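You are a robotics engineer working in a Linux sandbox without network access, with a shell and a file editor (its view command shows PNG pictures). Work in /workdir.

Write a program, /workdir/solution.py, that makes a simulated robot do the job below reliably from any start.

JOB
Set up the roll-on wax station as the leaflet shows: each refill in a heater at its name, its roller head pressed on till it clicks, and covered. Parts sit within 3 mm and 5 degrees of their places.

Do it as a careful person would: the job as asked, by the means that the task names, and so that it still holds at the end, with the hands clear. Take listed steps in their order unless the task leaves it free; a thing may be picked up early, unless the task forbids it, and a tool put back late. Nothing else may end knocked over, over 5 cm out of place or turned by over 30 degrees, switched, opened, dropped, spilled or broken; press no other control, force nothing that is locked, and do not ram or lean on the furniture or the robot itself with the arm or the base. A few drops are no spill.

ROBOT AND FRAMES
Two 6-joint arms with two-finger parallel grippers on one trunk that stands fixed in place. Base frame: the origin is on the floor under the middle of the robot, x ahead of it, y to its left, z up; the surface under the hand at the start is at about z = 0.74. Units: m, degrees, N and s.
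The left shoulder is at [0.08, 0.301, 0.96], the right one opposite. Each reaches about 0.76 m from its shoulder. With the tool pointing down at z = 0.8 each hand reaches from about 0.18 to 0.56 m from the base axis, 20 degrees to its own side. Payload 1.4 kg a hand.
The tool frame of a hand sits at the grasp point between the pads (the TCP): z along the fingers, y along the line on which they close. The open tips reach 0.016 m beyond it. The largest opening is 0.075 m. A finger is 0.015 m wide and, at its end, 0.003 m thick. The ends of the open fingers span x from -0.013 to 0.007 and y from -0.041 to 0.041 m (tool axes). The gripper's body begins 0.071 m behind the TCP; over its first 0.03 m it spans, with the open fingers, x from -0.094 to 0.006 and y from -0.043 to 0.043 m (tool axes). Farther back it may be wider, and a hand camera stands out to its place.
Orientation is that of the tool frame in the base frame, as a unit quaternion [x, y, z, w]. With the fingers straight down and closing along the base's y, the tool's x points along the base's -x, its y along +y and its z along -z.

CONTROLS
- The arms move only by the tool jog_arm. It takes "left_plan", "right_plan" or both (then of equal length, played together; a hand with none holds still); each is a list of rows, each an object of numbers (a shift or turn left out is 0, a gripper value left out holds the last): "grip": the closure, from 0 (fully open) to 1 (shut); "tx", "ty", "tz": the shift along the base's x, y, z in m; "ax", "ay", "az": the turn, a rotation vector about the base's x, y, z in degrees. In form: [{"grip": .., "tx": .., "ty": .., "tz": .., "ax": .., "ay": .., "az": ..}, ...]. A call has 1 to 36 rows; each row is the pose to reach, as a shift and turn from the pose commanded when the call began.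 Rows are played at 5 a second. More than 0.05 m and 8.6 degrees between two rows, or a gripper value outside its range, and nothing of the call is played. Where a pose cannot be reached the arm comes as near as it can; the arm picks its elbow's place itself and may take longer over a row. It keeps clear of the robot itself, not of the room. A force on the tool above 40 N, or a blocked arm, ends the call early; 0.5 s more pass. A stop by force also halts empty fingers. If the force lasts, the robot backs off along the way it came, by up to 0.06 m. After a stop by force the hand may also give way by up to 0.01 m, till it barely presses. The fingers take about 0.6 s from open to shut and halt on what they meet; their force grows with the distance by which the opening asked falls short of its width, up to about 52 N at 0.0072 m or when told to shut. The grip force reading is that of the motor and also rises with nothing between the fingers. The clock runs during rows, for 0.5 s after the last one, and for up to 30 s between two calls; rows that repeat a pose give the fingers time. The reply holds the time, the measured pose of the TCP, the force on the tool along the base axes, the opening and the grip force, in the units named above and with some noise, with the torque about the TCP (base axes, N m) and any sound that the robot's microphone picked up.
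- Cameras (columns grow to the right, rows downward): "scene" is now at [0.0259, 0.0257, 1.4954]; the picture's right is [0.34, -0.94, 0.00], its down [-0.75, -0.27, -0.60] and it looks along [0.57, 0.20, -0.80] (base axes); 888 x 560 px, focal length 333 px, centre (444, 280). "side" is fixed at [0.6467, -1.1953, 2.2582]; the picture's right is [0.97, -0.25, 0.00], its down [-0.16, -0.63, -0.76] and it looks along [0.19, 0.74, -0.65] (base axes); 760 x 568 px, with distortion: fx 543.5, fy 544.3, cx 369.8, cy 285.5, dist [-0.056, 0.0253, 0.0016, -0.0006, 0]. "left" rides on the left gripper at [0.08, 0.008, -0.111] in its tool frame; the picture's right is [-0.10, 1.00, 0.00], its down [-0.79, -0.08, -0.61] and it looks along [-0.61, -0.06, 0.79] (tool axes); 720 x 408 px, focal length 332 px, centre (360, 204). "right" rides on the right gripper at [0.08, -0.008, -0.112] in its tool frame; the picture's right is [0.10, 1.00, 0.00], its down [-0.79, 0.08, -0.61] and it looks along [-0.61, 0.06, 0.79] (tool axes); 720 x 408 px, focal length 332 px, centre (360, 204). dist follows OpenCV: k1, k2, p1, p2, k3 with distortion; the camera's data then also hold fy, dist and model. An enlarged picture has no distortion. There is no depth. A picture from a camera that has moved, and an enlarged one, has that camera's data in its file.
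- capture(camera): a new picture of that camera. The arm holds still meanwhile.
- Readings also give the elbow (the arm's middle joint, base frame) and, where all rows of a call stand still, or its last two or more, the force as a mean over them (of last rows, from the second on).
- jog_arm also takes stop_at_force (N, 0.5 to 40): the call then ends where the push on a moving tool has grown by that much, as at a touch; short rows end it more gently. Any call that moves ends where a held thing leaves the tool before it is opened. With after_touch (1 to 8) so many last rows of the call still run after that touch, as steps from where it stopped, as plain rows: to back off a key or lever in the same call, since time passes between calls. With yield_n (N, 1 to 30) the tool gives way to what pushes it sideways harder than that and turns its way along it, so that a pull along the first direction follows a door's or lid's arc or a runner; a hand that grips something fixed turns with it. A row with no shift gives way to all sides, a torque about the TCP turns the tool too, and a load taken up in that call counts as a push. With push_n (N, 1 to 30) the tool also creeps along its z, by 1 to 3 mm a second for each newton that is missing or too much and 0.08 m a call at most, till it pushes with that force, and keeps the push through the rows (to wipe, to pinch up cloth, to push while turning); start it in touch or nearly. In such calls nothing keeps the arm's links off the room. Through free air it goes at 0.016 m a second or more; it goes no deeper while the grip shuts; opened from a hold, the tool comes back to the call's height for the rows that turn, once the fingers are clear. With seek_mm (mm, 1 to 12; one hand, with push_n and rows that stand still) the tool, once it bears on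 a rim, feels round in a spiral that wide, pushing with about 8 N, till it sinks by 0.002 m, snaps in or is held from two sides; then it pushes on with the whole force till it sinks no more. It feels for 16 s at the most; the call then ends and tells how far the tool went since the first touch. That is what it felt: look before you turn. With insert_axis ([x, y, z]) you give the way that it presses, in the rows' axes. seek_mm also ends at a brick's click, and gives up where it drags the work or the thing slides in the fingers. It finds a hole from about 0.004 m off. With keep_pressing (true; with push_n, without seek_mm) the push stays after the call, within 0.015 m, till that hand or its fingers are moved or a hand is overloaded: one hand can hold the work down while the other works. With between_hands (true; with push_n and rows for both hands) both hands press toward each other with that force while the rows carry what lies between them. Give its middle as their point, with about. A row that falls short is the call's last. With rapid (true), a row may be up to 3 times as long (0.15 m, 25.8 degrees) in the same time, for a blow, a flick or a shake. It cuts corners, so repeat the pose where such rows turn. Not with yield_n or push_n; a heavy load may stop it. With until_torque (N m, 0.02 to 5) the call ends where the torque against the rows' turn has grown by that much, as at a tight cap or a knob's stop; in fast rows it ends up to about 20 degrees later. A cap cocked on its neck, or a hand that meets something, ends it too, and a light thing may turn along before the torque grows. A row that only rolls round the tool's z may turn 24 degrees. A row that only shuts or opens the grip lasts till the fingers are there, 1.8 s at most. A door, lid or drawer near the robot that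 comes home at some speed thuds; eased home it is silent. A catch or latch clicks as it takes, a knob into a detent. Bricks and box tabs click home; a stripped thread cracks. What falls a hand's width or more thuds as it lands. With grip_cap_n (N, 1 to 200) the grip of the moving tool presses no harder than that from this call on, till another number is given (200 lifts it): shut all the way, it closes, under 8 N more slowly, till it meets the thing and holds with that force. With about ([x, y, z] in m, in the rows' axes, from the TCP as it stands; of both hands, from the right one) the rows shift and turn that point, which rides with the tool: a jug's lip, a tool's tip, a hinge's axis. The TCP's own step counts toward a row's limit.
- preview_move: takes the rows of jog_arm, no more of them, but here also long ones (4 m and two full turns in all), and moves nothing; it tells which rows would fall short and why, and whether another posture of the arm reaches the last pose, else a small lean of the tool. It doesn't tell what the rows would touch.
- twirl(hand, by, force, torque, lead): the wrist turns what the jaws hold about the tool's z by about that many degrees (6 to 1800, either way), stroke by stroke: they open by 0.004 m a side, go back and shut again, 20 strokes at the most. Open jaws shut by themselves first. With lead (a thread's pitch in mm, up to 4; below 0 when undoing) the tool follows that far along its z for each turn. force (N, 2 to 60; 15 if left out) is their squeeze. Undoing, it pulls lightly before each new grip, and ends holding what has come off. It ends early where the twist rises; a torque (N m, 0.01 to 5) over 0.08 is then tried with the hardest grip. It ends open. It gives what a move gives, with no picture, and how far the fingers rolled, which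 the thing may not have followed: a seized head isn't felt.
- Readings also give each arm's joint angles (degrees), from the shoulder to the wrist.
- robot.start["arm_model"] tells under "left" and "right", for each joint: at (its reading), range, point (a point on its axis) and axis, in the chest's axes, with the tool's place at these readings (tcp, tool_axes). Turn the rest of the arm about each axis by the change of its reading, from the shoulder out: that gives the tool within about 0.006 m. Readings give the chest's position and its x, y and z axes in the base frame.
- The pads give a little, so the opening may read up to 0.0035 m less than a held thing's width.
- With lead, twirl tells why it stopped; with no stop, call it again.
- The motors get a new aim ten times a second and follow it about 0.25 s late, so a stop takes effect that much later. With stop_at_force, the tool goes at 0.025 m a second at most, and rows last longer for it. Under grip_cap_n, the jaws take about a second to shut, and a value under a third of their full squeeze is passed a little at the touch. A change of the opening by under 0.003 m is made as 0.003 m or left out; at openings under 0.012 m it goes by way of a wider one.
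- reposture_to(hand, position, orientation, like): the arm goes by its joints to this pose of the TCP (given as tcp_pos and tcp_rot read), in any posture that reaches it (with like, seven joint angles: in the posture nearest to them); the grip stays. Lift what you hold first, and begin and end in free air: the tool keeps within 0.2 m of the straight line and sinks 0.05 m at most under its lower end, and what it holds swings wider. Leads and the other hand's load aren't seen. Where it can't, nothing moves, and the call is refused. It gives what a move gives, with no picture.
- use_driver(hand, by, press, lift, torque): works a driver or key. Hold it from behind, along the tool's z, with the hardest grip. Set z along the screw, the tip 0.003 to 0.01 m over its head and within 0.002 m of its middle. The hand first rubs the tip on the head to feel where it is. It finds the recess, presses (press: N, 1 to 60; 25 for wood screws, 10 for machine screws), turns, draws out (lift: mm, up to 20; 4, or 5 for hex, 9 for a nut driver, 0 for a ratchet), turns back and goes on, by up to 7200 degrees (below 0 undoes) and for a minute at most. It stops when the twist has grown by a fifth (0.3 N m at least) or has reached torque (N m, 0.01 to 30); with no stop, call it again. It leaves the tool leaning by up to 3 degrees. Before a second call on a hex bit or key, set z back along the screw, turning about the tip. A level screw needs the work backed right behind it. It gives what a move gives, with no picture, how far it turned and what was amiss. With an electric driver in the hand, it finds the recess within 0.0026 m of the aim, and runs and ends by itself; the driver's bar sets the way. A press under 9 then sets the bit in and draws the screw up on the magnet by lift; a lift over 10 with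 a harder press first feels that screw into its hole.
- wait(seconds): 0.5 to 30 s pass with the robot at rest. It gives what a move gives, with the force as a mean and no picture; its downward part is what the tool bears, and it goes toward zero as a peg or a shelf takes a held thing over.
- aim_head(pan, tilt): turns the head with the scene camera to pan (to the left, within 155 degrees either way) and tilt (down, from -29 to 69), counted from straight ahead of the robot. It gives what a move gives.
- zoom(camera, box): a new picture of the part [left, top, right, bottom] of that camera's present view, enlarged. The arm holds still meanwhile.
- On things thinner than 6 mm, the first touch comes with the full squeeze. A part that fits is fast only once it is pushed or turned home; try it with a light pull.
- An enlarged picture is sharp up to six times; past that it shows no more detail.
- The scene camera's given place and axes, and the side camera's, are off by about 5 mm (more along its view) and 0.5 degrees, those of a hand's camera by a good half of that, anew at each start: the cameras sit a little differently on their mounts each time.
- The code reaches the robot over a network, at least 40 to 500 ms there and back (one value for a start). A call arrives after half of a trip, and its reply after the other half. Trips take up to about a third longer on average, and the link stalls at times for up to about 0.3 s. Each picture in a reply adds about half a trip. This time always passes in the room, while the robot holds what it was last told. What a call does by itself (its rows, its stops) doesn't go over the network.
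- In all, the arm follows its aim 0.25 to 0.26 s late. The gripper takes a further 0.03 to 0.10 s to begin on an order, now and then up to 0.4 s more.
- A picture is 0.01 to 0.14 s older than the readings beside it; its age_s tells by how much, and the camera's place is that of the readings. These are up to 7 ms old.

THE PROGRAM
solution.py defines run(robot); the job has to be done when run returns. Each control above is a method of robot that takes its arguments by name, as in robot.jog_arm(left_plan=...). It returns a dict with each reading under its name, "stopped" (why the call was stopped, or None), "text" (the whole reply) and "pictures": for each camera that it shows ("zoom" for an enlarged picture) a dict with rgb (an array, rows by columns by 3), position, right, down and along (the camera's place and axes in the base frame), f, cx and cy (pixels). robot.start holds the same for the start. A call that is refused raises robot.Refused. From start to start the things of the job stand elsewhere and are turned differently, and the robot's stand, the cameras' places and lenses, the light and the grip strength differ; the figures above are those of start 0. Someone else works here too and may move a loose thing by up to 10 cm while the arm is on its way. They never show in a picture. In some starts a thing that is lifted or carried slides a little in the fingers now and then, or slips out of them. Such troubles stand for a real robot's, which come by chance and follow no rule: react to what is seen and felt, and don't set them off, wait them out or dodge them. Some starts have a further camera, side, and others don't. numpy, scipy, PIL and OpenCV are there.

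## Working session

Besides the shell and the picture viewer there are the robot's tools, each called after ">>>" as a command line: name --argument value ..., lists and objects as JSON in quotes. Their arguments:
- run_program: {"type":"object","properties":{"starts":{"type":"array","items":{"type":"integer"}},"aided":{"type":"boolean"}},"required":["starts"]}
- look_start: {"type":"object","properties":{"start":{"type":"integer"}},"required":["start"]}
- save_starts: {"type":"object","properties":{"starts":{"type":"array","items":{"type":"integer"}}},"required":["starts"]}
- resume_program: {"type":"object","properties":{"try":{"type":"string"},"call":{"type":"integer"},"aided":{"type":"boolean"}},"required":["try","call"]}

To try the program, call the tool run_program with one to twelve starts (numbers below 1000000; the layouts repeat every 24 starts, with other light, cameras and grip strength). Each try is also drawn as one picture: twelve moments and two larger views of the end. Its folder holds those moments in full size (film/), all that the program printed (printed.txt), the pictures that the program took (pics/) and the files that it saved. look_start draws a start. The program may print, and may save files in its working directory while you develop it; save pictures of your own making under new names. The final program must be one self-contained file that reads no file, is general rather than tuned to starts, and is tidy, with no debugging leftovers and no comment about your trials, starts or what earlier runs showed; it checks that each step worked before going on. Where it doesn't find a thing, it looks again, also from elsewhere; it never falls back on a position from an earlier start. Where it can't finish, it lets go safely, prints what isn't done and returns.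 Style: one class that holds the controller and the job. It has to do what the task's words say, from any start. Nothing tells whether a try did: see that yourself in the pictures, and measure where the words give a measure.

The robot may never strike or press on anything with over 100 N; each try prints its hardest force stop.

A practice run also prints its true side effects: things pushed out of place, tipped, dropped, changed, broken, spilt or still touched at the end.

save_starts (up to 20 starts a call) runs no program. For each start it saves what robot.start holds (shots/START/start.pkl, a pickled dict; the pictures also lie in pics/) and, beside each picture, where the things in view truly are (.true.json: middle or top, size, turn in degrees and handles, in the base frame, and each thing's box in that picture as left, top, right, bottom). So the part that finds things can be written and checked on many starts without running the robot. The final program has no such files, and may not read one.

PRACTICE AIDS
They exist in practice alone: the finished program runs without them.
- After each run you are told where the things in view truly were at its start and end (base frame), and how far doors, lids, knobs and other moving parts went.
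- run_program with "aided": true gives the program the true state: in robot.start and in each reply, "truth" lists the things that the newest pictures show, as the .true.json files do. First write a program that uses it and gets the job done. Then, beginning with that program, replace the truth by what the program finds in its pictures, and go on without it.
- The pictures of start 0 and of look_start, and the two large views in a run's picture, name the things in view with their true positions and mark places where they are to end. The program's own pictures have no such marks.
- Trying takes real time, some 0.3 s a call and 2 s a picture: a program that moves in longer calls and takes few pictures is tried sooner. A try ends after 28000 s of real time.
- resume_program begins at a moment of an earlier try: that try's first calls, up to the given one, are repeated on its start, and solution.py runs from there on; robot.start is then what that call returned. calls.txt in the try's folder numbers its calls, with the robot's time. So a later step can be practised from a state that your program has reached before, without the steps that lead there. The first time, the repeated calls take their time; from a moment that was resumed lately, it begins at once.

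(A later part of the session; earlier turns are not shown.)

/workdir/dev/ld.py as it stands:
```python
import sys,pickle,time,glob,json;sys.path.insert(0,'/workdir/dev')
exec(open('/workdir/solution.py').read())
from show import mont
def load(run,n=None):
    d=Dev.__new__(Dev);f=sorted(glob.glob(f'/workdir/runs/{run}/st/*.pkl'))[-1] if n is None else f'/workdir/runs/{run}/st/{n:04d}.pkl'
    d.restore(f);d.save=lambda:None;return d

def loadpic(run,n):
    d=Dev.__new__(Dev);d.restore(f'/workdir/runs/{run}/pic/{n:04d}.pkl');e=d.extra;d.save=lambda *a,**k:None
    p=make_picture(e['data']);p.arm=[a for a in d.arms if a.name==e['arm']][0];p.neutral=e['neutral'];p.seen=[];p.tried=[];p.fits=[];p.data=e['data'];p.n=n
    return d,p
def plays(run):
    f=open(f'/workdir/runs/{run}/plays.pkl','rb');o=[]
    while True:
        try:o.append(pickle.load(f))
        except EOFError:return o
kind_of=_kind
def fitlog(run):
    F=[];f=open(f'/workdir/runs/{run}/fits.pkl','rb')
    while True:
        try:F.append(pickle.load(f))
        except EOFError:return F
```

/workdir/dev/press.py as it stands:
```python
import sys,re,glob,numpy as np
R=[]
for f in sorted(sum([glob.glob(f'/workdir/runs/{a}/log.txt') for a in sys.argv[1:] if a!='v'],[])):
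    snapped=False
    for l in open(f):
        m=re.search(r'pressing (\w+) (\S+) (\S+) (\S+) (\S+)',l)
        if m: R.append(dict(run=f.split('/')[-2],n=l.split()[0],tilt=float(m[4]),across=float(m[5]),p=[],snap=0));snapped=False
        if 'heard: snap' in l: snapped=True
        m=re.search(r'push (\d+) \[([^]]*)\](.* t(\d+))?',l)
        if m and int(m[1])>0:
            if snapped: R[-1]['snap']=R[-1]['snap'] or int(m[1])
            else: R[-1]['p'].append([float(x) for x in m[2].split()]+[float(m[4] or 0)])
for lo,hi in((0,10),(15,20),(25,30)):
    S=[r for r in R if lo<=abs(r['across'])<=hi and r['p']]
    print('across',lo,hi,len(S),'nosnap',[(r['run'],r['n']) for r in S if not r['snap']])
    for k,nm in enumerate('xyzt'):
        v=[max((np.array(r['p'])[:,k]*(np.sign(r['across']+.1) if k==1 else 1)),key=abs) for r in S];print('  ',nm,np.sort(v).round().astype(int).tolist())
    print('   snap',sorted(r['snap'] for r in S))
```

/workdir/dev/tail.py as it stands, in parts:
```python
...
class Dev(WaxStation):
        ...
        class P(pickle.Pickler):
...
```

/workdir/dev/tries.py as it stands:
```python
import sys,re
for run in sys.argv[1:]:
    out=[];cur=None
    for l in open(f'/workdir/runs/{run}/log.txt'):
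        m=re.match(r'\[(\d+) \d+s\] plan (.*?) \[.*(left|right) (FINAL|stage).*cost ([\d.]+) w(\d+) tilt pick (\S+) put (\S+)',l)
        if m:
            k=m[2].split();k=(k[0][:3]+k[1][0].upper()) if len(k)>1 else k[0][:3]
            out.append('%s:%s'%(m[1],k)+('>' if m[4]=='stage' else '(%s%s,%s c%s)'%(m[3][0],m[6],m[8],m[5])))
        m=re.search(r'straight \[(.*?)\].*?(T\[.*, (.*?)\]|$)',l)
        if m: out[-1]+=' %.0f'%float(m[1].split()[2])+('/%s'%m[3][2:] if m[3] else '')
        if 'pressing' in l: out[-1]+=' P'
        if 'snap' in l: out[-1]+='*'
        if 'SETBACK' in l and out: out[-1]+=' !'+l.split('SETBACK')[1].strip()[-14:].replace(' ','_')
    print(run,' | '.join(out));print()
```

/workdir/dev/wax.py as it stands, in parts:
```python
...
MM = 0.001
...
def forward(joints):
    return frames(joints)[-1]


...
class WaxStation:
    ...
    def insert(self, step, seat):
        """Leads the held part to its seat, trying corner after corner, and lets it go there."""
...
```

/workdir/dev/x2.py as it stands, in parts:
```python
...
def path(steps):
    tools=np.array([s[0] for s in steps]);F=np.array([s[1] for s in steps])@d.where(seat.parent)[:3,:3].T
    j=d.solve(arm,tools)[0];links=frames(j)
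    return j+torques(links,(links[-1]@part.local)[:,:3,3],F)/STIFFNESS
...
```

>>> run_program --starts '[51,53,57,50,56,58]' --aided true

```text
start 51: the program ran to its end; ended at 1101 s after 565 calls; force stops 0; side effects: none; picture: runs/030_start51/film.png
truly, at the start (base frame, m): wax heater dock middle [0.535, -0.019, 0.759], turned -155.0 degrees; heater sleeve middle [0.628, 0.374, 0.798], turned -54.0 degrees; honey wax refill middle [0.584, -0.233, 0.807], turned -94.0 degrees; roller cover middle [0.455, 0.42, 0.76], turned -126.0 degrees; heater sleeve middle [0.334, 0.305, 0.757], turned 96.0 degrees; rose wax refill middle [0.578, -0.318, 0.807], turned -94.0 degrees; roller cover middle [0.51, 0.283, 0.76], turned -175.0 degrees; heater sleeve middle [0.53, 0.344, 0.798], turned 80.0 degrees; aloe wax refill middle [0.526, -0.355, 0.807], turned -123.0 degrees; roller cover middle [0.45, 0.191, 0.76], turned 10.0 degrees; wide roller head middle [0.394, -0.382, 0.753], turned -100.0 degrees; medium roller head middle [0.479, -0.226, 0.763], turned -94.0 degrees; narrow roller head middle [0.433, -0.283, 0.759], turned 87.0 degrees; left wax station board middle [0.53, 0.289, 0.744], turned -88.0 degrees; right wax station board middle [0.523, -0.314, 0.748], turned -94.0 degrees
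truly, at the end (base frame, m): wax heater dock middle [0.535, -0.018, 0.759], turned -155.0 degrees; heater sleeve middle [0.538, -0.023, 0.804], turned -155.0 degrees; honey wax refill middle [0.614, 0.012, 0.825], turned -155.0 degrees; roller cover middle [0.614, 0.011, 0.902], turned -156.0 degrees; heater sleeve middle [0.461, -0.059, 0.804], turned 25.0 degrees; rose wax refill middle [0.538, -0.022, 0.825], turned -155.0 degrees; roller cover middle [0.537, -0.022, 0.903], turned -154.0 degrees; heater sleeve middle [0.614, 0.013, 0.804], turned 25.0 degrees; aloe wax refill middle [0.461, -0.058, 0.825], turned -155.0 degrees; roller cover middle [0.462, -0.059, 0.902], turned 26.0 degrees; wide roller head middle [0.614, 0.012, 0.893], turned 25.0 degrees; medium roller head middle [0.538, -0.022, 0.894], turned -154.0 degrees; narrow roller head middle [0.461, -0.059, 0.893], turned 26.0 degrees; right wax station board middle [0.523, -0.314, 0.748], turned -94.0 degrees; left wax station board middle [0.53, 0.289, 0.744], turned -88.0 degrees
truly, parts that move: nail bar stool seat turns from 0 (shut) to 360 (open) degrees: 0 at the start, 0 to 0 on the way, 0 at the end
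[460 886s] SETBACK the cover is not where it was
[565 1100s] end [4, 4, 4] cpu 153.9

start 53: the program ran to its end; ended at 1070 s after 636 calls; force stops 0; side effects: none; picture: runs/030_start53/film.png
truly, at the start (base frame, m): wax heater dock middle [0.551, -0.092, 0.759], turned -150.0 degrees; heater sleeve middle [0.507, 0.356, 0.798], turned -10.0 degrees; honey wax refill middle [0.609, -0.293, 0.807], turned -89.0 degrees; roller cover middle [0.561, 0.292, 0.76], turned 100.0 degrees; heater sleeve middle [0.581, 0.145, 0.798], turned 104.0 degrees; rose wax refill middle [0.565, -0.349, 0.807], turned 11.0 degrees; roller cover middle [0.492, 0.253, 0.76], turned -8.0 degrees; heater sleeve middle [0.504, 0.111, 0.798], turned 142.0 degrees; aloe wax refill middle [0.611, -0.463, 0.807], turned -89.0 degrees; roller cover middle [0.455, 0.204, 0.757], turned 168.0 degrees; wide roller head middle [0.552, -0.435, 0.759], turned 126.0 degrees; medium roller head middle [0.504, -0.295, 0.763], turned -89.0 degrees; narrow roller head middle [0.458, -0.344, 0.759], turned 101.0 degrees; right wax station board middle [0.555, -0.379, 0.748], turned -89.0 degrees; left wax station board middle [0.584, 0.221, 0.744], turned -92.0 degrees
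truly, at the end (base frame, m): wax heater dock middle [0.55, -0.092, 0.759], turned -149.0 degrees; heater sleeve middle [0.48, -0.141, 0.804], turned -150.0 degrees; honey wax refill middle [0.625, -0.055, 0.825], turned -150.0 degrees; roller cover middle [0.624, -0.054, 0.902], turned 30.0 degrees; heater sleeve middle [0.554, -0.097, 0.804], turned 31.0 degrees; rose wax refill middle [0.554, -0.098, 0.825], turned 30.0 degrees; roller cover middle [0.554, -0.099, 0.902], turned -150.0 degrees; heater sleeve middle [0.626, -0.055, 0.804], turned 31.0 degrees; aloe wax refill middle [0.481, -0.141, 0.825], turned -150.0 degrees; roller cover middle [0.481, -0.141, 0.902], turned 29.0 degrees; wide roller head middle [0.625, -0.054, 0.893], turned -150.0 degrees; medium roller head middle [0.554, -0.098, 0.893], turned -150.0 degrees; narrow roller head middle [0.481, -0.141, 0.893], turned 29.0 degrees; right wax station board middle [0.555, -0.379, 0.748], turned -89.0 degrees
truly, parts that move: nail bar stool seat turns from 0 (shut) to 360 (open) degrees: 0 at the start, 0 to 0 on the way, 0 at the end
[144 241s] TROUBLE the sleeve does not go in
[144 241s] SETBACK the sleeve does not go in
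[307 509s] SETBACK the wide head does not sit in its place
[420 718s] TROUBLE there is no room to lead the medium head in
[420 718s] SETBACK there is no room to lead the medium head in
[636 1070s] end [4, 4, 4] cpu 199.3

start 57: the program ran to its end; ended at 1047 s after 607 calls; force stops 0; side effects: none; picture: runs/030_start57/film.png
truly, at the start (base frame, m): wax heater dock middle [0.536, -0.023, 0.759], turned -171.0 degrees; heater sleeve middle [0.603, 0.405, 0.798], turned -87.0 degrees; honey wax refill middle [0.605, -0.179, 0.807], turned -94.0 degrees; roller cover middle [0.469, 0.456, 0.758], turned -147.0 degrees; heater sleeve middle [0.548, 0.323, 0.798], turned -68.0 degrees; rose wax refill middle [0.555, -0.254, 0.807], turned -6.0 degrees; roller cover middle [0.461, 0.358, 0.76], turned 5.0 degrees; heater sleeve middle [0.456, 0.204, 0.798], turned -94.0 degrees; aloe wax refill middle [0.623, -0.369, 0.807], turned 83.0 degrees; roller cover middle [0.538, 0.244, 0.76], turned -10.0 degrees; wide roller head middle [0.458, -0.346, 0.759], turned -161.0 degrees; medium roller head middle [0.437, -0.181, 0.759], turned -74.0 degrees; narrow roller head middle [0.396, -0.277, 0.751], turned 109.0 degrees; left wax station board middle [0.553, 0.317, 0.744], turned -87.0 degrees; right wax station board middle [0.544, -0.26, 0.748], turned -94.0 degrees
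truly, at the end (base frame, m): wax heater dock middle [0.536, -0.023, 0.759], turned -171.0 degrees; heater sleeve middle [0.453, -0.041, 0.804], turned -171.0 degrees; honey wax refill middle [0.621, -0.015, 0.825], turned 9.0 degrees; roller cover middle [0.455, -0.042, 0.903], turned -171.0 degrees; heater sleeve middle [0.538, -0.028, 0.804], turned 9.0 degrees; rose wax refill middle [0.538, -0.028, 0.825], turned 9.0 degrees; roller cover middle [0.621, -0.014, 0.902], turned 10.0 degrees; heater sleeve middle [0.621, -0.015, 0.804], turned -171.0 degrees; aloe wax refill middle [0.454, -0.041, 0.825], turned -171.0 degrees; roller cover middle [0.537, -0.027, 0.902], turned 8.0 degrees; wide roller head middle [0.621, -0.015, 0.893], turned -170.0 degrees; medium roller head middle [0.537, -0.028, 0.893], turned -171.0 degrees; narrow roller head middle [0.454, -0.042, 0.894], turned 9.0 degrees; left wax station board middle [0.553, 0.317, 0.744], turned -87.0 degrees; right wax station board middle [0.544, -0.26, 0.748], turned -94.0 degrees
truly, parts that move: nail bar stool seat turns from 0 (shut) to 360 (open) degrees: 0 at the start, 0 to 0 on the way, 0 at the end
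[143 265s] SETBACK the right arm does not reach
[477 815s] SETBACK the cover is not where it was
[506 869s] TROUBLE there is no room to lead the cover in
[506 869s] SETBACK there is no room to lead the cover in
[607 1047s] end [4, 4, 4] cpu 177.7

start 50: the program ran to its end; ended at 2008 s after 1057 calls; force stops 0; side effects: none; picture: runs/030_start50/film.png
truly, at the start (base frame, m): wax heater dock middle [0.456, 0.041, 0.759], turned 42.0 degrees; heater sleeve middle [0.389, 0.237, 0.798], turned -24.0 degrees; honey wax refill middle [0.566, -0.245, 0.807], turned 81.0 degrees; roller cover middle [0.513, 0.43, 0.76], turned -30.0 degrees; heater sleeve middle [0.288, 0.374, 0.757], turned 116.0 degrees; rose wax refill middle [0.525, -0.32, 0.807], turned -99.0 degrees; roller cover middle [0.393, 0.322, 0.76], turned 127.0 degrees; heater sleeve middle [0.522, 0.237, 0.798], turned -29.0 degrees; aloe wax refill middle [0.468, -0.363, 0.807], turned 165.0 degrees; roller cover middle [0.451, 0.237, 0.76], turned -84.0 degrees; wide roller head middle [0.362, -0.366, 0.759], turned 53.0 degrees; medium roller head middle [0.448, -0.245, 0.759], turned -179.0 degrees; narrow roller head middle [0.347, -0.292, 0.757], turned 172.0 degrees; left wax station board middle [0.491, 0.327, 0.744], turned -84.0 degrees; right wax station board middle [0.47, -0.311, 0.748], turned -99.0 degrees
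truly, at the end (base frame, m): 
[120 258s] STOP stopped in row 5 (left hand): the held thing left the tool; the commanded pose is now the measured one
[120 258s] SETBACK the sleeve has slipped from the fingers
[187 387s] PRACTICE DROP ('refill', 0.5, 'insert')
[189 394s] TROUBLE the aloe refill has slipped from the fingers
[189 394s] SETBACK the aloe refill has slipped from the fingers
[237 484s] STOP stopped in row 4 (right hand): the held thing left the tool; the commanded pose is now the measured one
[237 484s] SETBACK the aloe refill has slipped from the fingers
[289 591s] STOP stopped in row 5 (left hand): the held thing left the tool; the commanded pose is now the measured one
[289 591s] SETBACK the aloe refill has slipped from the fingers
[416 818s] PRACTICE DROP ('head', 0.4, 'insert')
[418 826s] TROUBLE the narrow head has slipped from the fingers
[418 826s] SETBACK the narrow head has slipped from the fingers
[484 960s] SETBACK the medium head is not where it was
[599 1173s] PRACTICE DROP ('cover', 0.5, 'insert')
[601 1183s] TROUBLE the cover has slipped from the fingers
[601 1183s] SETBACK the cover has slipped from the fingers
[723 1412s] TROUBLE the cover does not go in
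[723 1412s] SETBACK the cover does not go in
[760 1472s] TROUBLE the cover does not go in
[760 1472s] SETBACK the cover does not go in
[815 1575s] TROUBLE the cover does not go in
[815 1575s] SETBACK the cover does not go in
[850 1632s] TROUBLE the cover does not go in
[850 1632s] SETBACK the cover does not go in
[911 1740s] TROUBLE the cover does not go in
[911 1740s] SETBACK the cover does not go in
[950 1808s] TROUBLE the cover does not go in
[950 1808s] SETBACK the cover does not go in
[1009 1914s] TROUBLE the cover does not go in
[1009 1914s] SETBACK the cover does not go in
[1046 1973s] TROUBLE the cover does not go in
[1046 1973s] SETBACK the cover does not go in
Stopped, since the cover does not go in.
Not done at the honey bay: cover.
[1057 2008s] end [3, 4, 4] cpu 299.7

start 56: the program ran to its end; ended at 2341 s after 939 calls; force stops 0; side effects: none; picture: runs/030_start56/film.png
truly, at the start (base frame, m): wax heater dock middle [0.504, 0.03, 0.759], turned 95.0 degrees; heater sleeve middle [0.588, 0.424, 0.798], turned -62.0 degrees; honey wax refill middle [0.545, -0.174, 0.807], turned -91.0 degrees; roller cover middle [0.459, 0.409, 0.76], turned -117.0 degrees; heater sleeve middle [0.345, 0.351, 0.795], turned 42.0 degrees; rose wax refill middle [0.544, -0.259, 0.807], turned -91.0 degrees; roller cover middle [0.478, 0.341, 0.76], turned 80.0 degrees; heater sleeve middle [0.473, 0.25, 0.798], turned -143.0 degrees; aloe wax refill middle [0.493, -0.365, 0.807], turned 97.0 degrees; roller cover middle [0.388, 0.201, 0.76], turned 9.0 degrees; wide roller head middle [0.418, -0.282, 0.759], turned 151.0 degrees; medium roller head middle [0.46, -0.18, 0.759], turned 100.0 degrees; narrow roller head middle [0.337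, -0.219, 0.751], turned -179.0 degrees; right wax station board middle [0.489, -0.259, 0.748], turned -91.0 degrees; left wax station board middle [0.483, 0.325, 0.744], turned -87.0 degrees
truly, at the end (base frame, m): wax heater dock middle [0.504, 0.03, 0.759], turned 95.0 degrees; heater sleeve middle [0.585, -0.042, 0.781], turned -85.0 degrees; honey wax refill middle [0.545, -0.174, 0.807], turned -91.0 degrees; roller cover middle [0.459, 0.409, 0.76], turned -117.0 degrees; heater sleeve middle [0.497, 0.029, 0.804], turned -84.0 degrees; rose wax refill middle [0.544, -0.259, 0.807], turned -91.0 degrees; roller cover middle [0.478, 0.341, 0.76], turned 80.0 degrees; heater sleeve middle [0.505, -0.056, 0.804], turned 96.0 degrees; aloe wax refill middle [0.493, -0.365, 0.807], turned 97.0 degrees; roller cover middle [0.388, 0.201, 0.76], turned 9.0 degrees; wide roller head middle [0.418, -0.282, 0.759], turned 151.0 degrees; medium roller head middle [0.46, -0.18, 0.759], turned 100.0 degrees; narrow roller head middle [0.337, -0.219, 0.751], turned -179.0 degrees; left wax station board middle [0.483, 0.325, 0.744], turned -87.0 degrees; right wax station board middle [0.489, -0.259, 0.748], turned -91.0 degrees
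[59 130s] PRACTICE DROP ('sleeve', 0.75, 'insert')
[60 132s] STOP stopped in row 6 (left hand): the held thing left the tool; the commanded pose is now the measured one
[60 132s] TROUBLE the sleeve has slipped from the fingers
[60 132s] SETBACK the sleeve has slipped from the fingers
[126 224s] SETBACK the sleeve does not sit in its place
[270 537s] SETBACK the sleeve does not sit in its place
[419 931s] SETBACK no sleeve is to be found
[432 955s] SETBACK the sleeve does not sit in its place
[560 1308s] SETBACK the sleeve is not where it was
[631 1495s] SETBACK the sleeve does not sit in its place
[777 1902s] SETBACK no sleeve is to be found
[790 1927s] SETBACK the sleeve does not sit in its place
[936 2333s] SETBACK no sleeve is to be found
Stopped, since no sleeve is to be found.
Not done at the honey bay: honey refill, wide head, cover.
Not done at the rose bay: rose refill, medium head, cover.
Not done at the aloe bay: sleeve, aloe refill, narrow head, cover.
[939 2341s] end [1, 1, 0] cpu 713.8

start 58: the program ran to its end; ended at 788 s after 379 calls; force stops 0; side effects: none; picture: runs/030_start58/film.png
truly, at the start (base frame, m): wax heater dock middle [0.486, -0.137, 0.759], turned 17.0 degrees; heater sleeve middle [0.63, 0.266, 0.798], turned 156.0 degrees; honey wax refill middle [0.553, -0.337, 0.807], turned 141.0 degrees; roller cover middle [0.488, 0.305, 0.757], turned 132.0 degrees; heater sleeve middle [0.623, 0.202, 0.798], turned 162.0 degrees; rose wax refill middle [0.606, -0.408, 0.807], turned -87.0 degrees; roller cover middle [0.504, 0.187, 0.76], turned -2.0 degrees; heater sleeve middle [0.49, 0.117, 0.798], turned -136.0 degrees; aloe wax refill middle [0.566, -0.435, 0.807], turned 88.0 degrees; roller cover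 middle [0.409, 0.106, 0.757], turned 44.0 degrees; wide roller head middle [0.426, -0.481, 0.756], turned -138.0 degrees; medium roller head middle [0.496, -0.329, 0.763], turned -87.0 degrees; narrow roller head middle [0.395, -0.405, 0.751], turned 105.0 degrees; right wax station board middle [0.551, -0.411, 0.748], turned -87.0 degrees
truly, at the end (base frame, m): wax heater dock middle [0.486, -0.136, 0.759], turned 17.0 degrees; heater sleeve middle [0.483, -0.13, 0.804], turned -163.0 degrees; honey wax refill middle [0.401, -0.154, 0.825], turned -164.0 degrees; roller cover middle [0.488, 0.305, 0.757], turned 132.0 degrees; heater sleeve middle [0.402, -0.155, 0.804], turned -164.0 degrees; rose wax refill middle [0.483, -0.13, 0.825], turned -163.0 degrees; roller cover middle [0.504, 0.187, 0.76], turned -2.0 degrees; heater sleeve middle [0.565, -0.107, 0.804], turned -163.0 degrees; aloe wax refill middle [0.565, -0.106, 0.825], turned -163.0 degrees; roller cover middle [0.408, 0.107, 0.757], turned 45.0 degrees; wide roller head middle [0.426, -0.481, 0.756], turned -138.0 degrees; medium roller head middle [0.496, -0.329, 0.763], turned -87.0 degrees; narrow roller head middle [0.705, -0.23, 0.754], turned -23.0 degrees; right wax station board middle [0.551, -0.411, 0.748], turned -87.0 degrees
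truly, parts that move: nail bar stool seat turns from 0 (shut) to 360 (open) degrees: 0 at the start, 0 to 0 on the way, 0 at the end
[170 368s] PRACTICE DROP ('refill', 0.75, 'insert')
[172 374s] TROUBLE the aloe refill has slipped from the fingers
[172 374s] SETBACK the aloe refill has slipped from the fingers
[210 438s] STOP stopped in row 5 (right hand): the held thing left the tool; the commanded pose is now the measured one
[210 438s] SETBACK the rose refill has slipped from the fingers
[353 713s] PRACTICE DROP ('head', 0.8, 'insert')
[355 722s] TROUBLE the narrow head has slipped from the fingers
[355 722s] SETBACK the narrow head has slipped from the fingers
[364 734s] SETBACK no grasp brings the narrow head to its place
[366 743s] SETBACK no grasp brings the narrow head to its place
[368 750s] SETBACK no grasp brings the narrow head to its place
[370 756s] SETBACK no grasp brings the narrow head to its place
[372 763s] SETBACK no grasp brings the narrow head to its place
[374 770s] SETBACK no grasp brings the narrow head to its place
[376 776s] SETBACK no grasp brings the narrow head to its place
Stopped, since no grasp brings the narrow head to its place.
Not done at the honey bay: wide head, cover.
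Not done at the rose bay: medium head, cover.
Not done at the aloe bay: narrow head, cover.
[379 788s] end [2, 2, 2] cpu 162.3
```

```bash
cd /workdir; export OMP_NUM_THREADS=1; python3 dev/press.py '030_*'; python3 dev/tries.py 030_start{51,53,57,50}; cat > /tmp/a.py <<'E'
import sys;sys.path.insert(0,'/workdir/dev')
from ld import *
for f in sorted(glob.glob('/workdir/runs/0[23]*/plays.pkl')):
    run=f.split('/')[-2];P=plays(run)
    for i,r in enumerate(P):
        if r['stopped'] and 'left the tool' in r['stopped']:
            g=max([j for j in range(i) if 'grip' in P[j]['who']],default=0)
            print(run,r['n'],r['load'],'/'.join(r['who'][-3:]),r['stopped'][:18],'of',len(r['path']),'t+%.0f'%(r['t']-P[g]['t']),(forward(r['q'])[:3,3]-forward(P[g]['q'])[:3,3])/MM)
E
python3 /tmp/a.py
```

```text
across 0 10 10 nosnap []
   x [-5, -2, -2, -2, -1, -1, -1, 1, 2, 3]
   y [-4, -3, -2, -1, 0, 1, 1, 1, 2, 3]
   z [-2, -2, -2, -2, -2, -2, -1, -1, 2, 3]
   t [1, 3, 3, 5, 5, 5, 5, 6, 6, 9]
   snap [8, 12, 12, 16, 16, 16, 16, 16, 16, 16]
across 15 20 0 nosnap []
   x []
   y []
   z []
   t []
   snap []
across 25 30 2 nosnap []
   x [-4, 5]
   y [-3, 3]
   z [2, 7]
   t [4, 12]
   snap [20, 28]
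030_start51 36:sle(l59,45 c1.6) 2/806 | 65:sle(l59,30 c1.0) 1/804 | 89:sle> | 122:sle(r59,-35 c1.9) 2/806 | 150:honR> | 169:honR(r25,50 c1.8) 63/887 | 198:rosR> | 217:rosR(r25,30 c0.8) 68/893 | 246:aloR(r25,15 c0.3) 69/894 | 272:widH> | 296:widH> | 316:widH(r25,45 c1.8) 4/896 P* | 357:medH(r25,25 c0.9) 4/897 P* | 395:narH> | 419:narH(r25,10 c0.5) 4/897 P* | 458:cov(r25,45 c2.0) !t_where_it_was | 466:cov(l49,50 c2.1) 8/909 0/902 | 503:cov(l49,35 c1.3) 1/903 | 529:cov(l49,25 c0.9) 1/903

030_start53 39:sle(l59,50 c2.0) 3/807 | 66:sle(l59,40 c1.5) 4/808 | 94:sle(l59,35 c1.2) 40/822 41/824 40/825 !does_not_go_in | 149:sle> | 160:sle(r59,-35 c1.9) 3/806 | 189:honR> | 211:honR(r25,45 c1.5) 67/892 | 239:rosR(r25,30 c0.8) 65/89 | 270:aloR(r49,25 c2.1) 68/892 !t_in_its_place | 326:widH> | 346:widH> | 369:widH(r25,40 c1.4) 3/896 P* | 407:medH(r25,20 c0.7) !medium_head_in | 422:medH> | 431:medH(r25,35 c1.5) 4/897 P* | 471:narH> | 491:narH> | 510:narH(r25,5 c0.4) 3/897 P* | 545:cov(l49,55 c2.6) 1/902 | 573:cov(l49,45 c1.9) 2/903 | 598:cov(r49,30 c1.6) 1/902

030_start57 54:sle(r35,50 c1.7) 5/808 | 85:sle(l35,35 c0.9) 8/812 | 111:sle(l59,20 c0.7) 5/809 | 140:honR> !does_not_reach | 145:honR> | 167:honR(r25,50 c1.8) 59/884 | 193:rosR(r25,35 c1.0) 64/888 | 218:aloR(r49,30 c0.9) 68/892 | 244:widH> | 273:widH> | 298:widH(l49,70 c3.2) 4/897 P* | 337:medH> | 357:medH(r25,30 c1.0) 4/897 P* | 393:narH> | 416:narH(r25,10 c0.5) 4/896 P* | 452:cov> | 472:cov(r25,50 c3.4) !t_where_it_was | 483:cov(r25,50 c3.8) 14/916 !d_the_cover_in | 507:cov> | 516:cov(r25,50 c4.4) -1/902 | 540:cov(l25,40 c1.4) 1/902 | 568:cov(l25,25 c0.9) 0/903

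030_start50 54:sle(l35,15 c0.3) 2/804 | 83:sle(l35,0 c0.2) 4/809 | 111:sle> !om_the_fingers | 125:sle> | 146:sle(l59,40 c1.5) 6/81 | 176:aloR(r25,45 c1.5) !om_the_fingers | 196:aloR> | 223:aloR> !om_the_fingers | 251:aloR> | 278:aloR(l49,25 c0.8) !om_the_fingers | 294:aloR(l49,25 c0.8) 63/889 | 323:rosR(r25,25 c0.6) 66/891 | 356:honR(r25,15 c0.4) 69/893 | 382:narH> | 406:narH(l49,20 c0.8) !om_the_fingers | 423:narH(l25,-10 c0.6) 4/897 P* | 459:medH> | 482:medH(l49,10 c0.6) !t_where_it_was | 493:medH(l25,-5 c0.5) 4/897 P* | 527:widH> | 551:widH(r25,5 c0.4) 4/896 P* | 587:cov(l49,20 c0.7) !om_the_fingers | 606:cov(l25,-20 c0.8) -0/902 | 634:cov(l49,15 c0.6) 0/902 | 660:cov> | 678:cov(l49,10 c0.5) 19/92 20/92 20/921 !does_not_go_in | 724:cov(l49,15 c3.4) 19/921 20/921 20/921 !does_not_go_in | 761:cov> | 771:cov(r25,5 c0.3) 19/92 19/92 19/92 !does_not_go_in | 816:cov(r25,10 c3.2) 19/92 19/92 19/92 !does_not_go_in | 851:cov> | 860:cov(r49,0 c0.4) 19/92 20/92 20/92 !does_not_go_in | 912:cov(r49,5 c3.3) 19/92 20/92 19/92 !does_not_go_in | 952:cov> | 961:cov(r49,-20 c1.0) 19/921 20/921 19/92 !does_not_go_in | 1010:cov(r49,-20 c3.9) 18/92 19/92 20/921 !does_not_go_in

023_start0 131 sleeve lift/glide/follow stopped in row 5 ( of 6 t+3 [ 0.6 -2.3 50.7]
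023_start0 225 aloe refill lift/glide/follow stopped in row 5 ( of 6 t+2 [ 0.3 -0.7 52.4]
023_start0 336 rose refill lift/glide/follow stopped in row 5 ( of 6 t+2 [ 1.7 -5.5 43.6]
028_start1 105 sleeve set_down/go_above/follow stopped in row 9 ( of 17 t+6 [-84.4 -20.7  41.3]
029_start26 96 sleeve insert/go_above/follow stopped in row 1 ( of 22 t+4 [-0.1 -1.9 56.7]
030_start50 120 sleeve glide/follow/play stopped in row 5 ( of 6 t+2 [ 1.7  0.3 42.6]
030_start50 237 aloe refill go_above/follow/play stopped in row 4 ( of 36 t+5 [ -2.7  -0.2 128.4]
030_start50 289 aloe refill glide/follow/play stopped in row 5 ( of 6 t+2 [-0.3 -0.9 48.3]
030_start56 60 sleeve go_above/follow/play stopped in row 6 ( of 19 t+4 [  4.7 -25.9 101.7]
030_start58 210 rose refill glide/follow/play stopped in row 5 ( of 6 t+2 [-1.4 -1.8 42.8]
```

```bash
cd /workdir; ls; ls dev dev/bak src; wc -l src/*; mkdir -p dev/bak/ctx9a && cp src/* dev/bak/ctx9a/; df -h /workdir | tail -1; cat dev/mk.py; cat dev/ed.py; cat dev/drops.py
```

```text
dev
pics
runs
shots
solution.py
src
start0
dev:
__pycache__
bak
bundle.py
bundle2.py
collect_survey.py
depth.py
dim.json
drift.py
drops.py
ed.py
final.py
fkfit.py
fkfit2.py
fkfit3.py
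fkfit4.py
fr.py
gripview.py
kinfit.py
lagfit.py
lagfit2.py
ld.py
lib0.py
ls.py
mk.py
mont.py
moves.py
off0.py
off1.pkl
off1.py
off2.py
off3.py
off4.py
off5.py
off6.py
off7.py
off8.py
p1.py
p2.py
p3.py
p4.py
p5.py
p6.py
patch_old.py
pl.py
press.py
ready.py
resume.txt
show.py
slide.py
tail.py
tries.py
variants.py
vis0.py
wax.py
x0.py
x1.py
x2.py
x2h.py
x3.py
x4.py
x5.py
x6.py
xl.sh

dev/bak:
ctx4
ctx6a
ctx7a
ctx8a
offcentre

src:
a_geometry.py
b_arm.py
c_shapes.py
d_picture.py
e_0class.py
e_filter.py
e_seeing.py
f_motion.py
g_plan.py
h_job.py
i_insert.py
j_run.py
    88 src/a_geometry.py
    99 src/b_arm.py
   233 src/c_shapes.py
   248 src/d_picture.py
    22 src/e_0class.py
   100 src/e_filter.py
   316 src/e_seeing.py
   236 src/f_motion.py
   127 src/g_plan.py
    82 src/h_job.py
   113 src/i_insert.py
   192 src/j_run.py
  1856 total
/dev/vda        252G  8.1G   74G  10% /
import glob,sys,re
src=''.join(open(f).read() for f in sorted(glob.glob('/workdir/src/*.py')))
clean=''.join(l for l in src.splitlines(True) if not l.rstrip().endswith('#D'))
open('/workdir/dev/wax.py','w').write(clean)
open('/workdir/solution.py','w').write(clean if 'final' in sys.argv else src+open('/workdir/dev/tail.py').read())
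compile(clean,'wax','exec');print(clean.count('\n'),'lines')
import os;os.chdir('/workdir/src')
def sub(f,a,b,n=1):
    s=open(f).read();assert s.count(a)>=1,(f,a);open(f,'w').write(s.replace(a,b) if n==0 else s.replace(a,b,n))
def cut(f,a,b,new):
    s=open(f).read();i=s.index(a);j=s.index(b,i) if b else len(s);open(f,'w').write(s[:i]+new+s[j:])
{50:[('cover',.5,'insert'),('refill',.5,'insert'),('head',.4,'insert')],
 56:[('cover',.75,'insert'),('sleeve',.75,'insert')],
 58:[('head',.8,'insert'),('refill',.75,'insert'),('cover',.3,'insert')]}
```

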